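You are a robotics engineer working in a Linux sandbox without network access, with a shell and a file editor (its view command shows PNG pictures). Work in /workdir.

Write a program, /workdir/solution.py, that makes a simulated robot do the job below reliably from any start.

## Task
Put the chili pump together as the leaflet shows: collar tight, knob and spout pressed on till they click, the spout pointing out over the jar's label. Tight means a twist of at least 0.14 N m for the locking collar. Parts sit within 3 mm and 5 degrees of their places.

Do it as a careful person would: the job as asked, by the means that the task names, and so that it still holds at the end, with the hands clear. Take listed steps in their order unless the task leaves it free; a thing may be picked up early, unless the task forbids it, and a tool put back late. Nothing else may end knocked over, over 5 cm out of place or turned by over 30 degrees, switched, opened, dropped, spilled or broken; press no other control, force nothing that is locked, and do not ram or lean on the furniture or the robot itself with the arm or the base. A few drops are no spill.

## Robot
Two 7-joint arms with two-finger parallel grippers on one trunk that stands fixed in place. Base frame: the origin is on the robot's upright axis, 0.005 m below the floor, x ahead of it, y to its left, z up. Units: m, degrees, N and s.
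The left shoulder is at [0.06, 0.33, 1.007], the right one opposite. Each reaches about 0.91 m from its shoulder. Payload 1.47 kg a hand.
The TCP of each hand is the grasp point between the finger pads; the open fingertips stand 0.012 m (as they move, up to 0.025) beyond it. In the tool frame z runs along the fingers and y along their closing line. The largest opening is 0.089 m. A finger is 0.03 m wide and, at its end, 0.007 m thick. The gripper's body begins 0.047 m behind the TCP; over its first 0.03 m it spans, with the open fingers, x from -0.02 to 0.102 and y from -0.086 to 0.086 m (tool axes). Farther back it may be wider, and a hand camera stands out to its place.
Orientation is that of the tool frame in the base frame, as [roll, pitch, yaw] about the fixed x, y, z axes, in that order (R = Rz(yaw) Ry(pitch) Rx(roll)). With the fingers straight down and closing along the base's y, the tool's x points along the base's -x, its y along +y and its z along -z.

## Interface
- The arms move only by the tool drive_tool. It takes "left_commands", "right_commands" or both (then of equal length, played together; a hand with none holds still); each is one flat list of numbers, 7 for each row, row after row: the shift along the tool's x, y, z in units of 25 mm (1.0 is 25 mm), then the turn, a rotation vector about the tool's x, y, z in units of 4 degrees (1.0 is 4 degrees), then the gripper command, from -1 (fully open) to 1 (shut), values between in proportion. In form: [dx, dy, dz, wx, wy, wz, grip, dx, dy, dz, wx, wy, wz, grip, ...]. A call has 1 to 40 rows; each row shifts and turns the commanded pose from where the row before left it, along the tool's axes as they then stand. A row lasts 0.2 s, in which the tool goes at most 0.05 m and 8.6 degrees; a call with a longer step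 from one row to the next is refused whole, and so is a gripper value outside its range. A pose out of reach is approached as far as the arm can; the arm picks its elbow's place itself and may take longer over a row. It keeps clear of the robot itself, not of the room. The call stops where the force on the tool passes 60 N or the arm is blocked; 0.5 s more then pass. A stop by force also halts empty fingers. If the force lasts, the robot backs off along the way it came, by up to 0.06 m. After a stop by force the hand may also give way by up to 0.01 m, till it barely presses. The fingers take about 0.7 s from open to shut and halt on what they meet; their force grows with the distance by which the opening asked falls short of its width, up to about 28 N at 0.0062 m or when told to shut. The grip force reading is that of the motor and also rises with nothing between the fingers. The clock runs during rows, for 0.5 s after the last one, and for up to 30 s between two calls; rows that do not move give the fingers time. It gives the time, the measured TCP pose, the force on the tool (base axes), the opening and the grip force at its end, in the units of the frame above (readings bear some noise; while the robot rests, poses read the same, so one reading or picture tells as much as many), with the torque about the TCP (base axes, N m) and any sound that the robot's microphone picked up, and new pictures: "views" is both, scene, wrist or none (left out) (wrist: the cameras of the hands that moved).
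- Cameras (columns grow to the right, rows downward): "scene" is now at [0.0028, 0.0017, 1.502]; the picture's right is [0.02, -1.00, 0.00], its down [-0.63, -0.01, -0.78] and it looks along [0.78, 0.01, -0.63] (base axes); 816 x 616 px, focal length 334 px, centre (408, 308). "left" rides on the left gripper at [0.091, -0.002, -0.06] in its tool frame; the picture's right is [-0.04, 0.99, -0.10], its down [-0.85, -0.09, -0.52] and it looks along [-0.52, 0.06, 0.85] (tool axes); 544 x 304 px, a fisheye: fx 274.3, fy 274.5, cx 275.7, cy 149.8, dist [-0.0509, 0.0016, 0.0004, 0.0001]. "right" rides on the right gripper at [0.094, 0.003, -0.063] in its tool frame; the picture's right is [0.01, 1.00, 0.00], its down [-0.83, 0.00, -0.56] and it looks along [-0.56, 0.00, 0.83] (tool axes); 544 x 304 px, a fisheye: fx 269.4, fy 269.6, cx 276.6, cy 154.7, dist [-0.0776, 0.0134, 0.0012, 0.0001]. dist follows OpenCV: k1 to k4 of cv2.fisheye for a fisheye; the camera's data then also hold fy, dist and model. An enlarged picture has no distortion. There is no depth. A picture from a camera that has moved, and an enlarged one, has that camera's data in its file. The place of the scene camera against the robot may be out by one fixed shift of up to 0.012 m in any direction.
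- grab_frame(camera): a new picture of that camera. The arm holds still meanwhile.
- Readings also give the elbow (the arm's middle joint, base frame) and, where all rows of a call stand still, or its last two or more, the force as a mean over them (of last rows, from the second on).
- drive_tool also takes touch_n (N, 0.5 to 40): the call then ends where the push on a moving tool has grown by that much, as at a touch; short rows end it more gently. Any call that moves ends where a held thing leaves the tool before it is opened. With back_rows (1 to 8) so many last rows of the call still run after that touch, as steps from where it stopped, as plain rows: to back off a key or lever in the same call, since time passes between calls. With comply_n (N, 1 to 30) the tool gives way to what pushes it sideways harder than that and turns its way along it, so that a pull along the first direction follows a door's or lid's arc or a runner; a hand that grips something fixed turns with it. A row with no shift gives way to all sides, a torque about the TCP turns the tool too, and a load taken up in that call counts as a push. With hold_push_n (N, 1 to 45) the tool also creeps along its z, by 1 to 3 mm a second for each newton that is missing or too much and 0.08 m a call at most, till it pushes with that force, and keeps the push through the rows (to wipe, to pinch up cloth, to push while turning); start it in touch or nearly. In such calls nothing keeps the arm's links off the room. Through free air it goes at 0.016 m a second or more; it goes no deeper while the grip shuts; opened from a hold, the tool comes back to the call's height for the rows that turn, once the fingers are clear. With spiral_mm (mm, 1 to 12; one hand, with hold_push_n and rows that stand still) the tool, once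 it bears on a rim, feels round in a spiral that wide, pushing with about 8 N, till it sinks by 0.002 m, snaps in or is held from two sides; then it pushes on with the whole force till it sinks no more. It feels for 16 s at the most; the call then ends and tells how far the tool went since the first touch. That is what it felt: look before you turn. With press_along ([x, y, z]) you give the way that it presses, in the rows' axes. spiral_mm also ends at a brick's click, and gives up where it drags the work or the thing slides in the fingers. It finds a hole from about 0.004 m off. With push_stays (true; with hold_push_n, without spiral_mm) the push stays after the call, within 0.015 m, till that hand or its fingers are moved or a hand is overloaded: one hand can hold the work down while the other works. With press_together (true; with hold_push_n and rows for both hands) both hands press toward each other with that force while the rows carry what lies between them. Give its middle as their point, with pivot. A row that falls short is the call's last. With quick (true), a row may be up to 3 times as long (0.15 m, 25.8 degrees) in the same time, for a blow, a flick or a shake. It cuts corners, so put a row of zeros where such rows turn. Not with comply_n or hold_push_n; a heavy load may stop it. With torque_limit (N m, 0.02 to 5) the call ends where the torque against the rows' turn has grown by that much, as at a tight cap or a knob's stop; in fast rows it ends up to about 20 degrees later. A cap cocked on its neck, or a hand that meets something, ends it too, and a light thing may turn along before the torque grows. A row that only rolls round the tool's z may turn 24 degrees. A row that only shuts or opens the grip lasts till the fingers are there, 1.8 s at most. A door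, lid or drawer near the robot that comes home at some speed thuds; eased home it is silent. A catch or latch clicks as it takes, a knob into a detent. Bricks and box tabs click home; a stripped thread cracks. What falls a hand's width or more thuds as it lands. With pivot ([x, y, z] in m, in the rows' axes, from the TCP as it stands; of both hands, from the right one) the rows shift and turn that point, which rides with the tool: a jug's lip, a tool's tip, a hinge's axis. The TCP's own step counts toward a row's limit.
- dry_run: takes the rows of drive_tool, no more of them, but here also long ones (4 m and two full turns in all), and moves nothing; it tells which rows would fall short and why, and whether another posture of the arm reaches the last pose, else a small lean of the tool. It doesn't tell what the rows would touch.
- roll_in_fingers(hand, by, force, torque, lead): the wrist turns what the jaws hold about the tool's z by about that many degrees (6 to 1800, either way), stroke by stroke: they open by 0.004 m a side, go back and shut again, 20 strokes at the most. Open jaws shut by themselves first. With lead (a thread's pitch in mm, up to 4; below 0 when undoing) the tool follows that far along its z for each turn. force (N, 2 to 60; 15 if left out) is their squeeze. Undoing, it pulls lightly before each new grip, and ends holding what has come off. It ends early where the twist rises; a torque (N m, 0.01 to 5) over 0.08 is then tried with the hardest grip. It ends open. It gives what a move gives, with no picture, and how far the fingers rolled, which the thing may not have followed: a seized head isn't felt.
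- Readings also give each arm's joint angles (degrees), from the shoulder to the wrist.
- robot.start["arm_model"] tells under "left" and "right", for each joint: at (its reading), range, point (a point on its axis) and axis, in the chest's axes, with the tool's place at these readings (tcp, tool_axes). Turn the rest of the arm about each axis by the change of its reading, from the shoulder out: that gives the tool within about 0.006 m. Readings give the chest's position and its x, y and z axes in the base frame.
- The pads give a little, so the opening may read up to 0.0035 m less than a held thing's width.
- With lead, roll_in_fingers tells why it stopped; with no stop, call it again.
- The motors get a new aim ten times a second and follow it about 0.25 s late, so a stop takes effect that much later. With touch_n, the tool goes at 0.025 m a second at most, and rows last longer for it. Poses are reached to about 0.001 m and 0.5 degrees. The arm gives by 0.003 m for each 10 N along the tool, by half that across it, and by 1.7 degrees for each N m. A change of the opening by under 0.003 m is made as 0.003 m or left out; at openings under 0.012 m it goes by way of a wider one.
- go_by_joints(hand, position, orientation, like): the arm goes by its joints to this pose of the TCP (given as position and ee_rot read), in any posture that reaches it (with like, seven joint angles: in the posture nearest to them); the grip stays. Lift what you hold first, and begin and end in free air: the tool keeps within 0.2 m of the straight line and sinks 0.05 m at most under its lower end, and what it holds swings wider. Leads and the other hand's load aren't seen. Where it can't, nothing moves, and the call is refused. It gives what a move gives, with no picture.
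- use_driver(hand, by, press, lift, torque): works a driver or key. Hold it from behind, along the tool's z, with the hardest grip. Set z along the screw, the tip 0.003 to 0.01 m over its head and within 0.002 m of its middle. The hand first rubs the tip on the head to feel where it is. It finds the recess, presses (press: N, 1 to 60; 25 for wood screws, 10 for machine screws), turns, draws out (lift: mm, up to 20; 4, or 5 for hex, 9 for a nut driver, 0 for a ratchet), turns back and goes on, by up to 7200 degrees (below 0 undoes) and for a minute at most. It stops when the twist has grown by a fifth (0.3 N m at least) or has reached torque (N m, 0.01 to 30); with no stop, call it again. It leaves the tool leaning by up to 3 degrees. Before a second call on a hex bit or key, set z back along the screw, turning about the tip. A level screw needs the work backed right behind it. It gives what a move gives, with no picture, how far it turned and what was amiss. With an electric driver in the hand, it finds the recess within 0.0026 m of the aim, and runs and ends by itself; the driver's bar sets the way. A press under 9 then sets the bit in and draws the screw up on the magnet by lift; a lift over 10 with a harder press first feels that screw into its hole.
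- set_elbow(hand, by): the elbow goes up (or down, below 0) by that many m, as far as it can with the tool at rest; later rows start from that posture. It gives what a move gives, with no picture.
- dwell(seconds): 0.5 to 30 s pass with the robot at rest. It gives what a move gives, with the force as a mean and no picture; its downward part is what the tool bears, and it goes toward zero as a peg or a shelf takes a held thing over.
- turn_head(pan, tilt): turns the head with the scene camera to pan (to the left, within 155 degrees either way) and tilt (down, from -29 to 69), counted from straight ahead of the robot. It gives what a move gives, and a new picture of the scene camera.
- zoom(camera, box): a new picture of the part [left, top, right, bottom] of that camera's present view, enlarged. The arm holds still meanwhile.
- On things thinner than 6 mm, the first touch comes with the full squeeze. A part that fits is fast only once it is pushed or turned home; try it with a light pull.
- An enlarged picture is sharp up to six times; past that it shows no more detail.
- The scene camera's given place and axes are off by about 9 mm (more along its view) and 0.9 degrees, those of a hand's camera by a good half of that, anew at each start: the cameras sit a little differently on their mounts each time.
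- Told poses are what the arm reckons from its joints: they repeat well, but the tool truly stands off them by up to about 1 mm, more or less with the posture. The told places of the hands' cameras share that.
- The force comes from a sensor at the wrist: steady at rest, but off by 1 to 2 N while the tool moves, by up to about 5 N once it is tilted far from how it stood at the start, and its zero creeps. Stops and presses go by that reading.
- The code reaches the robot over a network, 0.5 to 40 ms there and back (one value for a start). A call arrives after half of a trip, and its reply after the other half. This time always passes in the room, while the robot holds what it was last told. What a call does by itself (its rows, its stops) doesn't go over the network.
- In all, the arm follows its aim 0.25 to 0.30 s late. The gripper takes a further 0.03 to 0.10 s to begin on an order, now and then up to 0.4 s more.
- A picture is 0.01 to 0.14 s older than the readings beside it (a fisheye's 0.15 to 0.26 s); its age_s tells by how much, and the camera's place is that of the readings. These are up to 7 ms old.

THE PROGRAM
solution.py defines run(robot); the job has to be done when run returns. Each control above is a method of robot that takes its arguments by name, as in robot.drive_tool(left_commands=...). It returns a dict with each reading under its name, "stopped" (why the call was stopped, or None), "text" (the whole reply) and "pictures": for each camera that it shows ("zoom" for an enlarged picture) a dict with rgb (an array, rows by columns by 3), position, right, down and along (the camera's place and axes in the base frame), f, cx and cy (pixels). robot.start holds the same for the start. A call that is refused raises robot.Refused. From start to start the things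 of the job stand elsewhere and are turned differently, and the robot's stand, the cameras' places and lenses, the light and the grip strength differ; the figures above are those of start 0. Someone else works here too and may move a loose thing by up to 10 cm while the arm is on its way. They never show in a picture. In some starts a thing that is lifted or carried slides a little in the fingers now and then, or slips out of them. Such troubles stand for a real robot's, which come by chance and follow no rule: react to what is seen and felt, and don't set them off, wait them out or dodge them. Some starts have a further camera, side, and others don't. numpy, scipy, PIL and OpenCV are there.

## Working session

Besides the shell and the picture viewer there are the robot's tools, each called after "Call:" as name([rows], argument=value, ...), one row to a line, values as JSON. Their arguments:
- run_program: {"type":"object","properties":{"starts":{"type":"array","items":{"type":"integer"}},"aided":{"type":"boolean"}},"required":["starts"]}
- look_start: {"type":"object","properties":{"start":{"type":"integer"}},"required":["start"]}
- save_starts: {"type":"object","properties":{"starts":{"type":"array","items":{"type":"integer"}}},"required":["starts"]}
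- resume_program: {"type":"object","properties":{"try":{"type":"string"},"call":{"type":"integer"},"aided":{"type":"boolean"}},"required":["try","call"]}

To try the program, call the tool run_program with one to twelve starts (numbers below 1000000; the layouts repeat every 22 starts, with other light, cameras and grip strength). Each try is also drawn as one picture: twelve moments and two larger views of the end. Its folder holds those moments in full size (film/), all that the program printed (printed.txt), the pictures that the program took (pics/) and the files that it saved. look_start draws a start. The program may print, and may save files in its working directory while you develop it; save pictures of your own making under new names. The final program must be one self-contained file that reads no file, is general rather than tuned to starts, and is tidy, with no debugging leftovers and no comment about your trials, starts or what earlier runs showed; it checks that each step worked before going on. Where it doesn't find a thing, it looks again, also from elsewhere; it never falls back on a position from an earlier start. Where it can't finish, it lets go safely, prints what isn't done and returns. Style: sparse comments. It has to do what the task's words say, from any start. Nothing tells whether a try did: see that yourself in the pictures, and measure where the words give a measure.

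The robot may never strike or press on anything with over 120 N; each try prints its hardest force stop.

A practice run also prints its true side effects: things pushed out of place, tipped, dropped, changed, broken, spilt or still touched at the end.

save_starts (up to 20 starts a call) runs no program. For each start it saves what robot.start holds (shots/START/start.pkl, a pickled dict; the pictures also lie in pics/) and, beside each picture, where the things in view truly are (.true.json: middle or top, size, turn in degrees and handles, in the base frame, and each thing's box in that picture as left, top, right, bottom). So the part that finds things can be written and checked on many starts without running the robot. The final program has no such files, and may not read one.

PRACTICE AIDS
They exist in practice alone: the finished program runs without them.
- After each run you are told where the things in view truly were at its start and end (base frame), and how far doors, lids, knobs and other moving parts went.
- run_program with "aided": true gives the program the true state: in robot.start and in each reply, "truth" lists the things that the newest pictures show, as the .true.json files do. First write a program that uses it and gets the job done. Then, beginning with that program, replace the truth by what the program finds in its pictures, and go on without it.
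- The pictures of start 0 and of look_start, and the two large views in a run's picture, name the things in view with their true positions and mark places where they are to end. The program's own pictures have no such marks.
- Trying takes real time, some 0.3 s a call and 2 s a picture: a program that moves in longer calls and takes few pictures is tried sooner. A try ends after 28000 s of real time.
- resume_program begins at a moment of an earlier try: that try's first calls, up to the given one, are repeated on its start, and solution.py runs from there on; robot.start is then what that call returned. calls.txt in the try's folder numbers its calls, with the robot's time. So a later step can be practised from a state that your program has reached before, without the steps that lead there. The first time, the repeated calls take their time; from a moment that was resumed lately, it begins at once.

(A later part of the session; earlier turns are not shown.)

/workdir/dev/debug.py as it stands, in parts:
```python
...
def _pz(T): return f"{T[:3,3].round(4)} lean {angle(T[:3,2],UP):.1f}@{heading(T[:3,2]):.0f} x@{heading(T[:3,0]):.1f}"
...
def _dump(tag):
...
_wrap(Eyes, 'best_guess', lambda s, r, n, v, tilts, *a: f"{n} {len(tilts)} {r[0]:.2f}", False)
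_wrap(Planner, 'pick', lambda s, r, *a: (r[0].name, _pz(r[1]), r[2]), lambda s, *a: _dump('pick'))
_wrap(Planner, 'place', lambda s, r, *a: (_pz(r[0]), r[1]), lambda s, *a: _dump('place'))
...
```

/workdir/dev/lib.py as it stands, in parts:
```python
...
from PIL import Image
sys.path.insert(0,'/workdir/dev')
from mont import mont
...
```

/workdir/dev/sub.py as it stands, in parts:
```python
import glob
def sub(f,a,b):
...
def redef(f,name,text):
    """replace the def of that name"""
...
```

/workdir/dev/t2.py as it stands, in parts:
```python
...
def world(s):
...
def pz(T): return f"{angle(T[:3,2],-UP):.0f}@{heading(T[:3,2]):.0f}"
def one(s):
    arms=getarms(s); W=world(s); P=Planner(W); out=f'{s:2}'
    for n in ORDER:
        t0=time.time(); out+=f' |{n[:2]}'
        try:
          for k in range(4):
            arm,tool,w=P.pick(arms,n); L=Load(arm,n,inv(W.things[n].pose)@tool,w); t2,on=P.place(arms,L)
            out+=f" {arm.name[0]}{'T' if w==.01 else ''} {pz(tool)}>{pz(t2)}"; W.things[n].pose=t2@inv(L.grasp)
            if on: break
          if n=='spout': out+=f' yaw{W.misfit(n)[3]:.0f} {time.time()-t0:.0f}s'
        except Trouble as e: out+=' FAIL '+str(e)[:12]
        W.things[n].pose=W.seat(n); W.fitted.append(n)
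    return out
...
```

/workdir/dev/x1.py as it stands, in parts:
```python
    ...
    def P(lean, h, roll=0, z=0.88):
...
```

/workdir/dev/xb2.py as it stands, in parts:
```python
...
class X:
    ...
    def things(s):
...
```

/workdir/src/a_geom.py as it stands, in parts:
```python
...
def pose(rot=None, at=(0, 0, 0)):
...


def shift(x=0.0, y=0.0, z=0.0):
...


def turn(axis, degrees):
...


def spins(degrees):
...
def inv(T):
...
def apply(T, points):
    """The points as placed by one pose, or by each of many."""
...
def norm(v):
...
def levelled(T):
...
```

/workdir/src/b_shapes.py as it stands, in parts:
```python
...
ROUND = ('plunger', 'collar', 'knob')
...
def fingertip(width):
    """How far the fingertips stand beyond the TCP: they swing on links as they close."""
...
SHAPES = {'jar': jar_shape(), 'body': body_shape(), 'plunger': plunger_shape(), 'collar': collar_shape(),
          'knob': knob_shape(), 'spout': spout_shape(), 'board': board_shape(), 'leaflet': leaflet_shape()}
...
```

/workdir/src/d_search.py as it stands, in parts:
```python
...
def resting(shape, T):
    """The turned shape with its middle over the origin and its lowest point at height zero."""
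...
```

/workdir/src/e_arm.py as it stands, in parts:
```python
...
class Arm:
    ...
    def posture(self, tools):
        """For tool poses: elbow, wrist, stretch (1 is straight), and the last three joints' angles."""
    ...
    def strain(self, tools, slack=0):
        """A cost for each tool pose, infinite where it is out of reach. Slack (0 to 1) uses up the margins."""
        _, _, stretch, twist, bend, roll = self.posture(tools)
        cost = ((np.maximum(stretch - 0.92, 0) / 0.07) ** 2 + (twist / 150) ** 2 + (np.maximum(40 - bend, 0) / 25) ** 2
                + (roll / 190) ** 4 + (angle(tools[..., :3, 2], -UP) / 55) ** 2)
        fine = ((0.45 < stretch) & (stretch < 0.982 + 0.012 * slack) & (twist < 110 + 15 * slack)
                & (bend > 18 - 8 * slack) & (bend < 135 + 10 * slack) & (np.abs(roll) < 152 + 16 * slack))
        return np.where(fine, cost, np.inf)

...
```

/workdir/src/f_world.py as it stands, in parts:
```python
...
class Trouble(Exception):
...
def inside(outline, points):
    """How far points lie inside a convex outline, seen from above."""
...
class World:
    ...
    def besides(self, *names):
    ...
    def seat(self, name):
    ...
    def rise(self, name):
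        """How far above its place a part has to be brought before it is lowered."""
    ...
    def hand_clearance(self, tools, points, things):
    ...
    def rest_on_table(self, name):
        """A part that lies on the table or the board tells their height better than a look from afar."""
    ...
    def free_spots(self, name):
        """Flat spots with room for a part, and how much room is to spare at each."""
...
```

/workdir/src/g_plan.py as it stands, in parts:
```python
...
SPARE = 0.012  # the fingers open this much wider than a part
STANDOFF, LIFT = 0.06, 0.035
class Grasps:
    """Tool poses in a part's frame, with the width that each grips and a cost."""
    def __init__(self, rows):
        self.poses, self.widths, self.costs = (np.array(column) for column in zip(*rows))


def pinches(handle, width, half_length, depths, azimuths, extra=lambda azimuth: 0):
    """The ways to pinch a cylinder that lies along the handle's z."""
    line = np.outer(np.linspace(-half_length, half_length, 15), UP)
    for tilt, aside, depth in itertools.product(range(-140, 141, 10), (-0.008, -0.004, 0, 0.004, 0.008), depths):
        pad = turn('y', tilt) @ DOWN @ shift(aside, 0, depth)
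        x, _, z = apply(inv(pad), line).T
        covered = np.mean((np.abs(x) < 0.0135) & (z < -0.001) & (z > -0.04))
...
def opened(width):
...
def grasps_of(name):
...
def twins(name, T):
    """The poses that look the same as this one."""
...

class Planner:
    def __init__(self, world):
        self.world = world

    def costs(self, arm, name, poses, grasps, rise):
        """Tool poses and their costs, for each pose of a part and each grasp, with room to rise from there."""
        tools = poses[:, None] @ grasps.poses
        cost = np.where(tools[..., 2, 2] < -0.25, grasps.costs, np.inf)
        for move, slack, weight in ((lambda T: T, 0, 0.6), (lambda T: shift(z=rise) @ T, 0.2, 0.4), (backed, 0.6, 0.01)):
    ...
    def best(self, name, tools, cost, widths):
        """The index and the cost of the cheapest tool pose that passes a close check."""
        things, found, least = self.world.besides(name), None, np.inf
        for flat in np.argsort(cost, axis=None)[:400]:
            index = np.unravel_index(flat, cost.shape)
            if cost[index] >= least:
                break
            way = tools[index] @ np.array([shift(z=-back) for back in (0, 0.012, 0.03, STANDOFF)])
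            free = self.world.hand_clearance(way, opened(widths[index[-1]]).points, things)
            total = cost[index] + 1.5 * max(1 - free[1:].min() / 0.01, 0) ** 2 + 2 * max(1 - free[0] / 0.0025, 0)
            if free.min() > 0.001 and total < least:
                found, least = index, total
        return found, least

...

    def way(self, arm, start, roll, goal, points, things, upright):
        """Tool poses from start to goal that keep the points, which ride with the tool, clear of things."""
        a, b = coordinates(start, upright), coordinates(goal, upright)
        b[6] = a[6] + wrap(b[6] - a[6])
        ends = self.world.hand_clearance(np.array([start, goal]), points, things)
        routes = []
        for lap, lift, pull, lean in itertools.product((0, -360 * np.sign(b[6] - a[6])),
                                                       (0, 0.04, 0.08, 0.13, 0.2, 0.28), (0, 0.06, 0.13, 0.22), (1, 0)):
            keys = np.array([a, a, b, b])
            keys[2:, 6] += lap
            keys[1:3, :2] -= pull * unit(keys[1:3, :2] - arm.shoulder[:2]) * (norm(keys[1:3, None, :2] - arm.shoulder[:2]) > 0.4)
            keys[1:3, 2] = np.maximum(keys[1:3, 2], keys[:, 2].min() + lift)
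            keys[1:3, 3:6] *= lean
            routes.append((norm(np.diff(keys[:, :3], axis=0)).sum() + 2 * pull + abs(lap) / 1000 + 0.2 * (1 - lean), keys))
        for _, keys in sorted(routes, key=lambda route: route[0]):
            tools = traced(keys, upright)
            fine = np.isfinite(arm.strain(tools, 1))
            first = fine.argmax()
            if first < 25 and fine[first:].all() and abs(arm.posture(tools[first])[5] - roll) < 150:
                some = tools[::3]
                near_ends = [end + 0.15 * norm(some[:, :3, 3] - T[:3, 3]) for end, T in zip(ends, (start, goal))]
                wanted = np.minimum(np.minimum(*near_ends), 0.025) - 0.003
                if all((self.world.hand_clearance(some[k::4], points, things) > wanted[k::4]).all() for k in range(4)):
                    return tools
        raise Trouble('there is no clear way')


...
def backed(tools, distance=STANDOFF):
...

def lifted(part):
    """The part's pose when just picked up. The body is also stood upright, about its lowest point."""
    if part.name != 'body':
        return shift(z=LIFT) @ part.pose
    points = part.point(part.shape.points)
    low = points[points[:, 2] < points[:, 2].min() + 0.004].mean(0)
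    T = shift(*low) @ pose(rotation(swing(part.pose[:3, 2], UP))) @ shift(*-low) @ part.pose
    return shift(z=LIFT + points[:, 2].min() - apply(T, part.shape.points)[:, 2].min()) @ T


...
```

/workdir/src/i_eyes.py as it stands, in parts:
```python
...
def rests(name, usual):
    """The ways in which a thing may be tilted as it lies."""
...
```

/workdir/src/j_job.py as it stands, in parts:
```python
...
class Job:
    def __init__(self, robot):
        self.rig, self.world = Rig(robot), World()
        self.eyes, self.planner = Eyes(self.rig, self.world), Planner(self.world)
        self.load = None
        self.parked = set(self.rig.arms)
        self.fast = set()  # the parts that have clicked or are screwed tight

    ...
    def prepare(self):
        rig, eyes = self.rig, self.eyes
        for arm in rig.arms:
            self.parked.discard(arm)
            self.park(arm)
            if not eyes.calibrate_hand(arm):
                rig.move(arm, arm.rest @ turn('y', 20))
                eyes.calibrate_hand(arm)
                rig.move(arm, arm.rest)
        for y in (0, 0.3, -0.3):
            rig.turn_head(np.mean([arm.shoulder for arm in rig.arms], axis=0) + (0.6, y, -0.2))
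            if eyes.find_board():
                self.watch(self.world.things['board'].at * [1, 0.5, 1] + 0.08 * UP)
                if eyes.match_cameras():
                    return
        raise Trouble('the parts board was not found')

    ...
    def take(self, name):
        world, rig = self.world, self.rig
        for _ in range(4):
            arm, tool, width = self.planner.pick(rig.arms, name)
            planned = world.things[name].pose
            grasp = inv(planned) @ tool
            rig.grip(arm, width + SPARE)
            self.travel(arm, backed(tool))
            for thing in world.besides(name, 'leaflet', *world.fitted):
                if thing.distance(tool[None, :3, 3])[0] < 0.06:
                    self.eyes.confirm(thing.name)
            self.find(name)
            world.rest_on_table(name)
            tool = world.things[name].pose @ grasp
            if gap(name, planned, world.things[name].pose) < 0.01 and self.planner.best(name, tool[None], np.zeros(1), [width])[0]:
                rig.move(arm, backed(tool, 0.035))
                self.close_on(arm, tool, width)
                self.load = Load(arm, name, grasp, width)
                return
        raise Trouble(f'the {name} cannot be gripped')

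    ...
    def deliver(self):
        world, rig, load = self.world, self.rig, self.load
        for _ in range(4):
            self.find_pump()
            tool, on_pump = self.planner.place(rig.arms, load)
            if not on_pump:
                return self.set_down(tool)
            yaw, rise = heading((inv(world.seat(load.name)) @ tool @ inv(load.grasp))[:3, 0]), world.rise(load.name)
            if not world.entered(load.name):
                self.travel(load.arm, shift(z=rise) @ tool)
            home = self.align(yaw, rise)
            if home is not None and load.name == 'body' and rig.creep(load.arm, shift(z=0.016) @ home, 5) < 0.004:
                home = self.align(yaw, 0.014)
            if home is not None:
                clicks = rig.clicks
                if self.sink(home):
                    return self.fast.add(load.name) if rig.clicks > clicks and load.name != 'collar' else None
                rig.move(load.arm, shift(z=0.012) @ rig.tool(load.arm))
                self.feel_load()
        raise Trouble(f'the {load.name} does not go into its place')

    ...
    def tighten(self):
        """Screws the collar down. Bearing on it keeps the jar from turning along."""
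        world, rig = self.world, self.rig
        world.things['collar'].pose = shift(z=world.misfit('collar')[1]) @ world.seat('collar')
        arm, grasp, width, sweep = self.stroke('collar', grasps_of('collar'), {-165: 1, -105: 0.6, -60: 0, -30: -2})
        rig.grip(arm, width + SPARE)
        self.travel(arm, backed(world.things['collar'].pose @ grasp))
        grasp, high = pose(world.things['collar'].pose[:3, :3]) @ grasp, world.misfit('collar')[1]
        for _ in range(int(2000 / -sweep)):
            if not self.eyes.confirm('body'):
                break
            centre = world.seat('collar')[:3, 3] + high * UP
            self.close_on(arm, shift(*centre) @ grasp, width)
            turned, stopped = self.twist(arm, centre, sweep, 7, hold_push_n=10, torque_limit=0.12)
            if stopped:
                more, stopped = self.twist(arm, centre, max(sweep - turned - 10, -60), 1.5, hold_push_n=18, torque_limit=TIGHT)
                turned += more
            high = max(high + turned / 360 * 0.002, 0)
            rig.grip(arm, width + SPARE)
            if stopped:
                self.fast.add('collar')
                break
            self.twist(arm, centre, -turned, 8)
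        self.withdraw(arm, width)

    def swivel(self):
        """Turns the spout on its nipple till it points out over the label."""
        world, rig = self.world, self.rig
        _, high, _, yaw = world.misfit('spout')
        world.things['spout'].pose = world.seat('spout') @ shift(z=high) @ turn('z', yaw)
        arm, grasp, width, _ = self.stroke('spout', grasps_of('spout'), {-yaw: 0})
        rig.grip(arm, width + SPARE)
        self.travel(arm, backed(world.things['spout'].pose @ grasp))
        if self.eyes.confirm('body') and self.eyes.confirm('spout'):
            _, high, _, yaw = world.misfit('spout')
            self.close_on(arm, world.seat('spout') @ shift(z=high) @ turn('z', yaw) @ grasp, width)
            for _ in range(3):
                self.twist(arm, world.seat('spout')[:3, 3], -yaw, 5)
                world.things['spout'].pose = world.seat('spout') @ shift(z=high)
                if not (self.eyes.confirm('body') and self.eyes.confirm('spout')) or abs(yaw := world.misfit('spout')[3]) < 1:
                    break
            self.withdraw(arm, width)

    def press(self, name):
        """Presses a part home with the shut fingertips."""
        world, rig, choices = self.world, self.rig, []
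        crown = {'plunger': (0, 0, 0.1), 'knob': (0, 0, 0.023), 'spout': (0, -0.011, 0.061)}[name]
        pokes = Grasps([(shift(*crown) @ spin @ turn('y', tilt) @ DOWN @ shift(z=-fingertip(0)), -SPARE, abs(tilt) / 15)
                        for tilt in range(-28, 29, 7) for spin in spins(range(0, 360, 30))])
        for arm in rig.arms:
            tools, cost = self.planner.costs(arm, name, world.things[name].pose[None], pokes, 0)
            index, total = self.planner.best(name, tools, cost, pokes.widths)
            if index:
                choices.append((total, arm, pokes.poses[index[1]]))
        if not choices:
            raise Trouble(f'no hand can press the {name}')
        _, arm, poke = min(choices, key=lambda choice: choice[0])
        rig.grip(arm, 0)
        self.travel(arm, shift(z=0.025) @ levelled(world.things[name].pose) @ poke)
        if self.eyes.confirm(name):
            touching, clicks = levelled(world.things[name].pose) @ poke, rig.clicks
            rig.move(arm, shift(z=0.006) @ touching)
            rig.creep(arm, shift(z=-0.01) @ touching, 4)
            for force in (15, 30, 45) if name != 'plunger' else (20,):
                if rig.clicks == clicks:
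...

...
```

```bash
cd /workdir; cat $(ls -d runs/*_start11 | tail -1)/x.txt | sed 's/  */ /g; s/\. / /g'
```

```text
up 1.0 [ 5 24 -16 101 8 56 -6.] [ 1 0 56 0.] [ 0 -0.03 -0 ]
(50, 0) 1.0 [-25 18 20 142 13 -29 -14.] [ 1 174 4 -178.] [ 0.01 0.02 -0 ]
(70, 0) 0.0 [-30 34 23 143 3 -65 -14.] [ 1 180 37 180.] [ 0.08 0.07 -0.06]
up 0.0 [ 12 25 -24 101 12 56 -23.] [ 1 0 56 15.] [ 0.01 -0.04 -0 ]
(50, -15) 0.0 [ -9 13 2 125 124 12 -134.] [ 1 111 13 150.] [-0 -0 0.]
(70, -15) 0.0 [ -9 12 -5 135 150 41 -162.] [ 1 150 41 164.] [ 0 -0.01 0 ]
up 1.0 [ 7 24 -19 101 9 56 -36.] [ 1 0 56 30.] [ 0 -0.03 -0 ]
(50, -30) 0.0 [ -15 13 2 127 98 25 -123.] [ 1 97 26 127.] [-0 0 0.]
(70, -30) 1.0 [ -20 15 -1 133 124 49 -152.] [ 1 123 48 152.] [ 0 -0 0.]
up 0.0 [ 5 24 -16 101 7 56 -50.] [ 1 0 56 45.] [ 0 -0.02 -0 ]
(50, -45) 0.0 [ -20 15 1 123 81 39 -121.] [ 1 81 39 123.] [-0 0 0.]
(70, -45) 0.0 [ -28 20 1 126 102 58 -145.] [ 1 102 58 145.] [-0 0 -0.]
up 0.0 [ 2 24 -13 101 6 56 -64.] [ 1 0 56 60.] [ 0 -0.02 -0 ]
(50, -60) 0.0 [ -24 20 1 116 67 52 -122.] [ 1 68 53 123.] [-0 0 0.]
(70, -60) 0.0 [ -33 27 4 116 84 68 -140.] [ 1 84 69 140.] [-0 0.01 -0 ]
('circle', -40) 1.0 [ -30 18 6 129 108 53 -148.] [ 1 109 55 147.] [-0 0.01 0 ]
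('circle', -20) 1.0 [ -24 13 8 134 141 41 -160.] [ 1 140 43 159.] [-0 0.01 -0 ]
('circle', 0) 1.0 [ 71 52 -76 138 169 44 -121.] [ 1 180 37 180.] [ 0.02 -0.23 -0.11]
('circle', 20) 1.0 [ 76 70 -76 126 175 15 -100.] [ 1 141 43 -160.] [-0 -0.26 -0.18]
('circle', 40) 0.0 [ 69 75 -72 106 168 -15 -82.] [ 1 109 54 -147.] [ 0.01 -0.23 -0.2 ]
('circle', 60) 0.0 [ 50 70 -54 81 152 -47 -67.] [ 1 85 69 -140.] [ 0.04 -0.15 -0.17]
up 2.0 [ -13 68 28 28 152 -86 -170.] [ 1 0 56 0.] [ 0.12 0.02 -0.18]
out 0.0 [ 56 27 -63 136 173 39 -151.] [ 1 180 37 180.] [ 0.01 -0.12 -0.02]
('circle', -20) 1.0 [ 44 25 -61 138 142 56 -142.] [ 1 140 43 159.] [ 0.02 -0.1 -0.02]
('circle', -40) 1.0 [ 30 32 -59 131 119 76 -138.] [ 1 109 55 147.] [ 0.05 -0.11 -0.03]
('circle', -60) 1.0 [ 16 41 -55 116 104 96 -138.] [ 1 84 69 140.] [ 0.06 -0.11 -0.04]
('circle', -80) 0.0 [ 5 52 -52 96 93 111 -140.] [ 1 67 85 136.] [ 0.06 -0.1 -0.04]
up 1.0 [ 48 64 -85 96 64 83 -37.] [ 1 0 56 0.] [ 0.05 -0.19 -0.12]
[[-175.0, 175.0], [-116.0, 118.0], [-175.0, 175.0], [-3.0, 181.0], [-175.0, 175.0], [-95.0, 178.0], [-175.0, 175.0]]
```

```bash
cd /workdir; cat > /tmp/e.py <<'E'
import sys; sys.path.insert(0,'/workdir/dev')
from sub import *
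sub('e',"(twist < 110 + 15 * slack)","(twist < 140 + 15 * slack)")
sub('e',"(bend > 18 - 8 * slack)","(bend > 12 - 5 * slack)")
sub('e',"< 152 + 16 * slack","< 157 + 11 * slack")
sub('e',"(np.maximum(40 - bend, 0) / 25) ** 2","(np.maximum(35 - bend, 0) / 25) ** 2")
sub('g',"abs(arm.posture(tools[first])[5] - roll) < 150","arm.posture(tools[first])[5] * roll > -120 ** 2")
E
python /tmp/e.py; cd dev; python t2.py | sed 's/|bo.*|sp//'; cd ..
```

```text
 0  FAIL there is no 
 1  r 3@-5>1@-150 l 29@30>70@-56 yaw-30 12s
 2  FAIL no hand can 
 3  r 6@66>1@-180 l 29@-0>70@-80 yaw-0 16s
 4  r 22@81>15@95 l 29@-0>70@-43 yaw0 8s
 5  r 3@-14>1@-15 r 29@165>70@96 yaw-75 10s
 6  FAIL there is no 
 7  r 3@-72>11@-150 FAIL there is no 
 8  l 29@-89>70@122 yaw-75 0s
 9  r 9@25>9@15 l 29@15>70@-60 yaw0 9s
10  FAIL no hand can 
11  FAIL no hand can 
12  r 2@-66>1@-135 FAIL there is no 
13  r 11@156>11@105 FAIL no hand can 
14  FAIL no hand can 
15  FAIL there is no 
16  FAIL there is no 
17  l 17@56>18@-174 l 29@-45>70@-89 yaw-0 9s
18  r 21@24>17@105 l 29@45>70@-93 yaw0 9s
19  r 5@-55>1@105 FAIL there is no 
21  l 39@-72>60@-22 yaw-0 0s
```

```bash
cd /workdir; cat > /tmp/e.py <<'E'
import sys; sys.path.insert(0,'/workdir/dev')
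from sub import *
f='/workdir/src/g_plan.py'; s=open(f).read()
a=s.index('class Planner:'); b=s.index('    def way(self')
s=s[:a]+'''class Options:
    """Tool poses and costs: a row for each pose of a part, a column for each grasp. The costs are hopeful till checked."""

    def __init__(self, tools, cost, widths):
        self.tools, self.cost, self.widths = tools, cost, widths
        self.checked = np.zeros(cost.shape, bool)

    def joined(self, other):
        return Options(np.vstack([self.tools, other.tools]), np.vstack([self.cost, other.cost]), self.widths)


class Choice:
    def __init__(self, cost=np.inf, arm=None, tools=(), width=None):
        self.cost, self.arm, self.tools, self.width = cost, arm, tools, width


def best_of(choices, complaint):
    best = min(choices, key=lambda choice: choice.cost)
    if not best.arm:
        raise Trouble(complaint)
    return best


class Planner:
    def __init__(self, world, arms):
        self.world, self.arms = world, arms

    def options(self, arm, name, poses, grasps, rise=LIFT, extra=0, slack=0):
        """Grasps of a part in several poses, with room to rise from there. Slack uses up the margins."""
        tools = poses[:, None] @ grasps.poses
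        cost = np.where(tools[..., 2, 2] < -0.25 + 0.15 * slack, grasps.costs + np.reshape(extra, (-1, 1)), np.inf)
        for move, ease, weight in ((lambda T: T, 0, 0.6), (lambda T: shift(z=rise) @ T, 0.2, 0.4), (backed, 0.4, 0.01)):
            left = np.isfinite(cost)
            cost[left] += weight * arm.strain(move(tools[left]), ease + 0.5 * slack)
        for width in np.unique(grasps.widths):
            left = np.isfinite(cost) & (grasps.widths == width)
            free = self.world.hand_clearance(closing(tools[left], width), opened(width).corners, self.world.besides(name))
            cost[left] += np.where(free > 0.001 - 0.004 * slack, np.maximum(1 - free / 0.004, 0) ** 2, np.inf)
        return Options(tools, cost, grasps.widths)

    def tightness(self, name, tool, width, slack=0):
        """A cost for how close the opened hand comes to things on its way in."""
        way = np.array([backed(tool, distance) for distance in (0, 0.012, 0.03, STANDOFF)])
        free = self.world.hand_clearance(way, opened(width).points, self.world.besides(name))
        if free.min() < 0.001 - 0.004 * slack:
            return np.inf
        return 1.5 * max(1 - free[1:].min() / 0.01, 0) ** 2 + 2 * max(1 - free[0] / 0.0025, 0)

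    def choose(self, arm, name, *stages, slack=0):
        """The grasp that is cheapest over all the stages, with its tool pose in each. Only the leaders are checked."""
        for _ in range(300):
            totals = sum(stage.cost.min(0) for stage in stages)
            leaders = [column for column in np.argsort(totals)[:6] if np.isfinite(totals[column])]
            cells = [(stage, (stage.cost[:, column].argmin(), column)) for column in leaders for stage in stages]
            if not leaders:
                break
            if all(stage.checked[cell] for stage, cell in cells[:len(stages)]):
                tools = [stage.tools[cell] for stage, cell in cells[:len(stages)]]
                return Choice(totals[leaders[0]], arm, tools, stages[0].widths[leaders[0]])
            for stage, cell in cells:
                if not stage.checked[cell]:
                    stage.cost[cell] += self.tightness(name, stage.tools[cell], stage.widths[cell[1]], slack)
                    stage.checked[cell] = True
        return Choice()

    def at_pump(self, arm, name, grasps, slack=0):
        """The ways to set a part on the pump. The spout can be turned afterwards."""
        poses, extra = twins(name, self.world.seat(name)), 0
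        if name == 'spout':
            yaws = np.arange(-105, 106, 15)
            poses, extra = poses @ spins(yaws), 0.8 * (yaws != 0) + np.abs(yaws) / 90
        return self.options(arm, name, poses, grasps, self.world.rise(name), extra, slack)

    def stopovers(self, name):
        """Poses on the table from which some hand can take the part to the pump, and what that costs."""
        spots, room = self.world.free_spots(name)
        grasps, part = grasps_of(name), self.world.things[name]
        distances = np.array([norm((spots - arm.shoulder)[:, :2]) for arm in self.arms])
        crowding = 3 * np.maximum(0.045 - room, 0) + np.maximum(0.12 - inside(self.world.table, spots), 0)
        wish, chosen = 0.6 * distances.max(0) + 0.4 * distances.min(0) + crowding, []
        while len(chosen) < 8 and np.isfinite(wish).any():
            chosen.append(wish.argmin())
            wish[norm(spots - spots[chosen[-1]]) < 0.07] = np.inf
        pump_costs = {arm: self.at_pump(arm, name, grasps).cost.min(0) for arm in self.arms}
        stops = []
        for tilt in rests(name, True) + [turn('y', 90)] * (name in ROUND and bool(part.pose[2, 2] < 0.5)):
            lying, rolls = resting(SHAPES[name], tilt), name in ROUND and tilt[2, 2] < 0.5
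            blocked = [apply(twins(name, lying) @ grasp, opened(width).corners)[..., 2].min(1).max() < 0.001
                       for grasp, width in zip(grasps.poses, grasps.widths)]
            holds = {arm: grasps.cheapest(np.where(blocked, np.inf, cost), 250) for arm, cost in pump_costs.items()}
            ends = {arm: self.at_pump(arm, name, holds[arm].free()) for arm in self.arms}
            for k, spin in itertools.product(chosen, spins(range(0, 360, 15 if rolls or name not in ROUND else 360))):
                poses, onward = twins(name, shift(*spots[k]) @ spin @ lying), np.inf
                for arm in self.arms:
                    picks = self.options(arm, name, poses, holds[arm])
                    onward = min(onward, self.choose(arm, name, picks, ends[arm]).cost)
                stops += [(T, onward + 1.5 + 3 * rolls + 10 * crowding[k]) for T in poses if np.isfinite(onward)]
        return np.reshape([T for T, _ in stops], (-1, 4, 4)), np.array([cost for _, cost in stops])

    def route(self, name, holds, picks, slack=0):
        """The best way to the pump with one of these grasps or, if that is awkward, to a stopover."""
        ends = {arm: self.at_pump(arm, name, grasps, slack) for arm, grasps in holds.items()}
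        choices = [self.choose(arm, name, *picks[arm], ends[arm], slack=slack) for arm in holds]
        if min(choice.cost for choice in choices) > (9 if name == 'spout' else 4) + 4 * slack:
            poses, costs = self.stopovers(name)
            for arm, grasps in holds.items():
                stops = ends[arm].joined(self.options(arm, name, poses, grasps, LIFT, costs, slack))
                choices.append(self.choose(arm, name, *picks[arm], stops, slack=slack))
        return best_of(choices, f'no hand can bring the {name} to the pump')

    def pick(self, name):
        """How to take a part so that it can be brought on its way."""
        self.world.rest_on_table(name)
        part, grasps, holds, picks = self.world.things[name], grasps_of(name), {}, {}
        for arm in self.arms:
            cost = self.options(arm, name, twins(name, part.pose), grasps).cost.min(0)
            if name == 'body':
                cost += arm.strain(lifted(part) @ grasps.poses)
            kept = grasps.cheapest(cost, 600)
            holds[arm], picks[arm] = kept.free(), [self.options(arm, name, twins(name, part.pose), kept)]
        return self.route(name, holds, picks)

    def place(self, load):
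        """The tool pose at which to set the held part down, and whether that is on the pump."""
        tool, = self.route(load.name, {load.arm: Grasps([(load.grasp, load.width, 0)])}, {load.arm: []}, 1).tools
        return tool, norm((tool @ inv(load.grasp) - self.world.seat(load.name))[:3, 3]) < 0.001

    def lay_aside(self, load):
        """The tool pose at which to lay the held part on a free spot nearby."""
        spots, _ = self.world.free_spots(load.name)
        spots = spots[np.argsort(norm(spots - self.world.things[load.name].at))[:60:6]]
        poses = np.array([shift(*spot) @ resting(SHAPES[load.name], spin @ tilt)
                          for spot in spots for tilt in rests(load.name, True) for spin in spins(range(0, 360, 20))])
        options = self.options(load.arm, load.name, poses, Grasps([(load.grasp, load.width, 0)]), slack=1)
        return best_of([self.choose(load.arm, load.name, options, slack=1)], f'there is no room for the {load.name}').tools[0]

'''+s[b:]
open(f,'w').write(s)
redef('g','cheapest','')
sub('g','''for column in zip(*rows))
''','''for column in zip(*rows))

    def cheapest(self, cost, count):
        kept = np.argsort(cost)[:max(1, min(count, np.isfinite(cost).sum()))]
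        return Grasps(zip(self.poses[kept], self.widths[kept], self.costs[kept]))

    def free(self):
        return Grasps(zip(self.poses, self.widths, 0 * self.costs))
''')
sub('g','''def lifted(part):''','''def closing(tools, width):
    """Where the opened hand would reach as far as the fingertips do once they are closed on the part."""
    return tools @ shift(z=fingertip(width) - fingertip(width + SPARE))


def lifted(part):''')
sub('j',"Planner(self.world)","Planner(self.world, self.rig.arms)")
sub('j','''            arm, tool, width = self.planner.pick(rig.arms, name)
            planned = world.things[name].pose
''','''            choice, planned = self.planner.pick(name), world.things[name].pose
            arm, tool, width = choice.arm, choice.tools[0], choice.width
''')
sub('j',"self.planner.best(name, tool[None], np.zeros(1), [width])[0]","np.isfinite(self.planner.tightness(name, tool, width, 0.15))")
sub('j',"self.planner.place(rig.arms, load)","self.planner.place(load)")
redef('j','stroke','''
    def stroke(self, name, sweeps):
        """The best grasp for turning a part by one of the sweeps, and that sweep."""
        starts, grasps, choices = twins(name, self.world.things[name].pose), grasps_of(name), {}
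        for arm, (sweep, extra) in itertools.product(self.rig.arms, sweeps.items()):
            stages = [self.planner.options(arm, name, starts @ spin, grasps, 0, extra)
                      for spin in spins(np.linspace(0, sweep, int(abs(sweep)) // 30 + 2))]
            stages[0].cost = np.mean([stage.cost for stage in stages], axis=0)
            choices[self.planner.choose(arm, name, stages[0])] = sweep
        best = best_of(choices, f'no hand can turn the {name}')
        return best.arm, inv(self.world.things[name].pose) @ best.tools[0], best.width, choices[best]
''')
sub('j',"self.stroke('collar', grasps_of('collar'), {-165: 1, -105: 0.6, -60: 0, -30: -2})","self.stroke('collar', {-165: 0, -105: 0.4, -60: 1, -30: 3})")
sub('j',"self.stroke('spout', grasps_of('spout'), {-yaw: 0})","self.stroke('spout', {-yaw: 0})")
sub('j','''        for arm in rig.arms:
            tools, cost = self.planner.costs(arm, name, world.things[name].pose[None], pokes, 0)
            index, total = self.planner.best(name, tools, cost, pokes.widths)
            if index:
                choices.append((total, arm, pokes.poses[index[1]]))
        if not choices:
            raise Trouble(f'no hand can press the {name}')
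        _, arm, poke = min(choices, key=lambda choice: choice[0])
''','''        part = levelled(world.things[name].pose)
        best = best_of([planner.choose(arm, name, planner.options(arm, name, part[None], pokes, 0.025)) for arm in rig.arms],
                       f'no hand can press the {name}')
        arm, poke = best.arm, inv(part) @ best.tools[0]
''')
sub('j',"world, rig, choices = self.world, self.rig, []","world, rig, planner = self.world, self.rig, self.planner")
D='/workdir/dev/debug.py'
sub(D,"(r[0].name, _pz(r[1]), r[2]), lambda s, *a: _dump('pick')","(r.arm.name, round(r.cost, 2), _pz(r.tools[0]), _pz(r.tools[1])), lambda s, *a: _dump('pick')")
T='/workdir/dev/t2.py'
sub(T,"Planner(W)","Planner(W,arms)")
sub(T,"arm,tool,w=P.pick(arms,n);","c=P.pick(n); arm,tool,w=c.arm,c.tools[0],c.width;")
sub(T,"P.place(arms,L)","P.place(L)")
sub(T,">{pz(t2)}",">{pz(t2)} ({c.cost:.1f})")
E
python /tmp/e.py; cd dev; python t2.py > /tmp/t2.txt; sed 's/|bo.*|sp//' /tmp/t2.txt; sed 's/|sp.*//' /tmp/t2.txt | grep -E "FAIL|\) [lr] "
```

```text
 0  r 10@57>9@30 (5.4) l 29@30>70@-64 (3.3) yaw0 15s
 1  r 3@-5>1@-120 (6.4) l 39@60>60@-26 (4.2) yaw0 13s
 2  FAIL no hand can 
 3  r 6@66>1@-180 (5.4) l 29@-0>70@-80 (3.2) yaw-0 17s
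 4  r 22@81>15@95 (6.1) l 29@-0>70@-43 (3.5) yaw0 10s
 5  r 3@-14>1@-30 (6.7) r 29@150>70@96 (5.1) yaw-75 16s
 6  FAIL no hand can 
 7  FAIL no hand can 
 8  l 49@-90>50@137 (5.0) yaw-60 0s
 9  r 9@25>9@15 (5.9) l 29@15>70@-60 (3.2) yaw0 10s
10  FAIL no hand can 
11  r 2@-46>1@165 (6.5) l 29@-15>70@-54 (3.7) yaw0 15s
12  FAIL no hand can 
13  r 16@78>15@110 (6.3) l 29@15>70@-53 (3.6) yaw0 17s
14  r 2@72>1@150 (7.3) l 29@-30>70@-28 (4.3) yaw0 9s
15  r 8@50>17@-60 (7.0) l 49@-0>50@-98 (3.9) yaw-0 17s
16  FAIL no hand can 
17  l 17@56>18@-174 (8.0) l 49@-45>50@-89 (3.8) yaw0 13s
18  r 21@24>17@75 (6.9) l 29@15>70@-93 (3.3) yaw0 11s
19  FAIL no hand can 
21  l 39@-72>60@-22 (5.5) yaw-0 0s
 1 |bo l 20@-86>20@-26 (0.3) |pl l 20@-30>20@-11 (0.3) |co l 0@-18>0@141 (0.0) |kn r 60@-76>30@120 (8.8) r 40@-60>50@4 (1.8) 
18 |bo r 24@40>60@-95 (10.6) r 40@85>40@67 (3.9) |pl l 30@-30>30@-48 (0.8) |co r 30@-30>30@42 (1.7) |kn l 10@-15>10@-17 (0.1) 
19 |bo l 10@-2>10@90 (2.0) l 10@-90>10@28 (0.3) |pl l 20@-45>20@-18 (0.3) |co l 10@-45>10@-18 (0.4) |kn l 10@-75>10@-18 (0.7) 
```

```bash
cd /workdir; wc -l src/*.py dev/*.py
```

```text
   253 src/a_geom.py
   112 src/b_shapes.py
   134 src/c_fit.py
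    98 src/d_search.py
    83 src/e_arm.py
   102 src/f_world.py
   262 src/g_plan.py
   129 src/h_rig.py
   199 src/i_eyes.py
   471 src/j_job.py
    69 dev/debug.py
    15 dev/e1.py
    27 dev/e2.py
    23 dev/e3.py
    28 dev/e4.py
     8 dev/e5.py
    37 dev/e6.py
    64 dev/e7.py
    24 dev/fing.py
    51 dev/fing2.py
   114 dev/geo.py
    34 dev/lib.py
    14 dev/mont.py
    19 dev/rec.py
    25 dev/replay.py
    11 dev/sub.py
    44 dev/t1.py
    29 dev/t2.py
    10 dev/t3.py
    18 dev/t4.py
    20 dev/t5.py
    10 dev/tab.py
     5 dev/tail.py
    16 dev/x1.py
    80 dev/xb2.py
    80 dev/xbase.py
  2718 total
```

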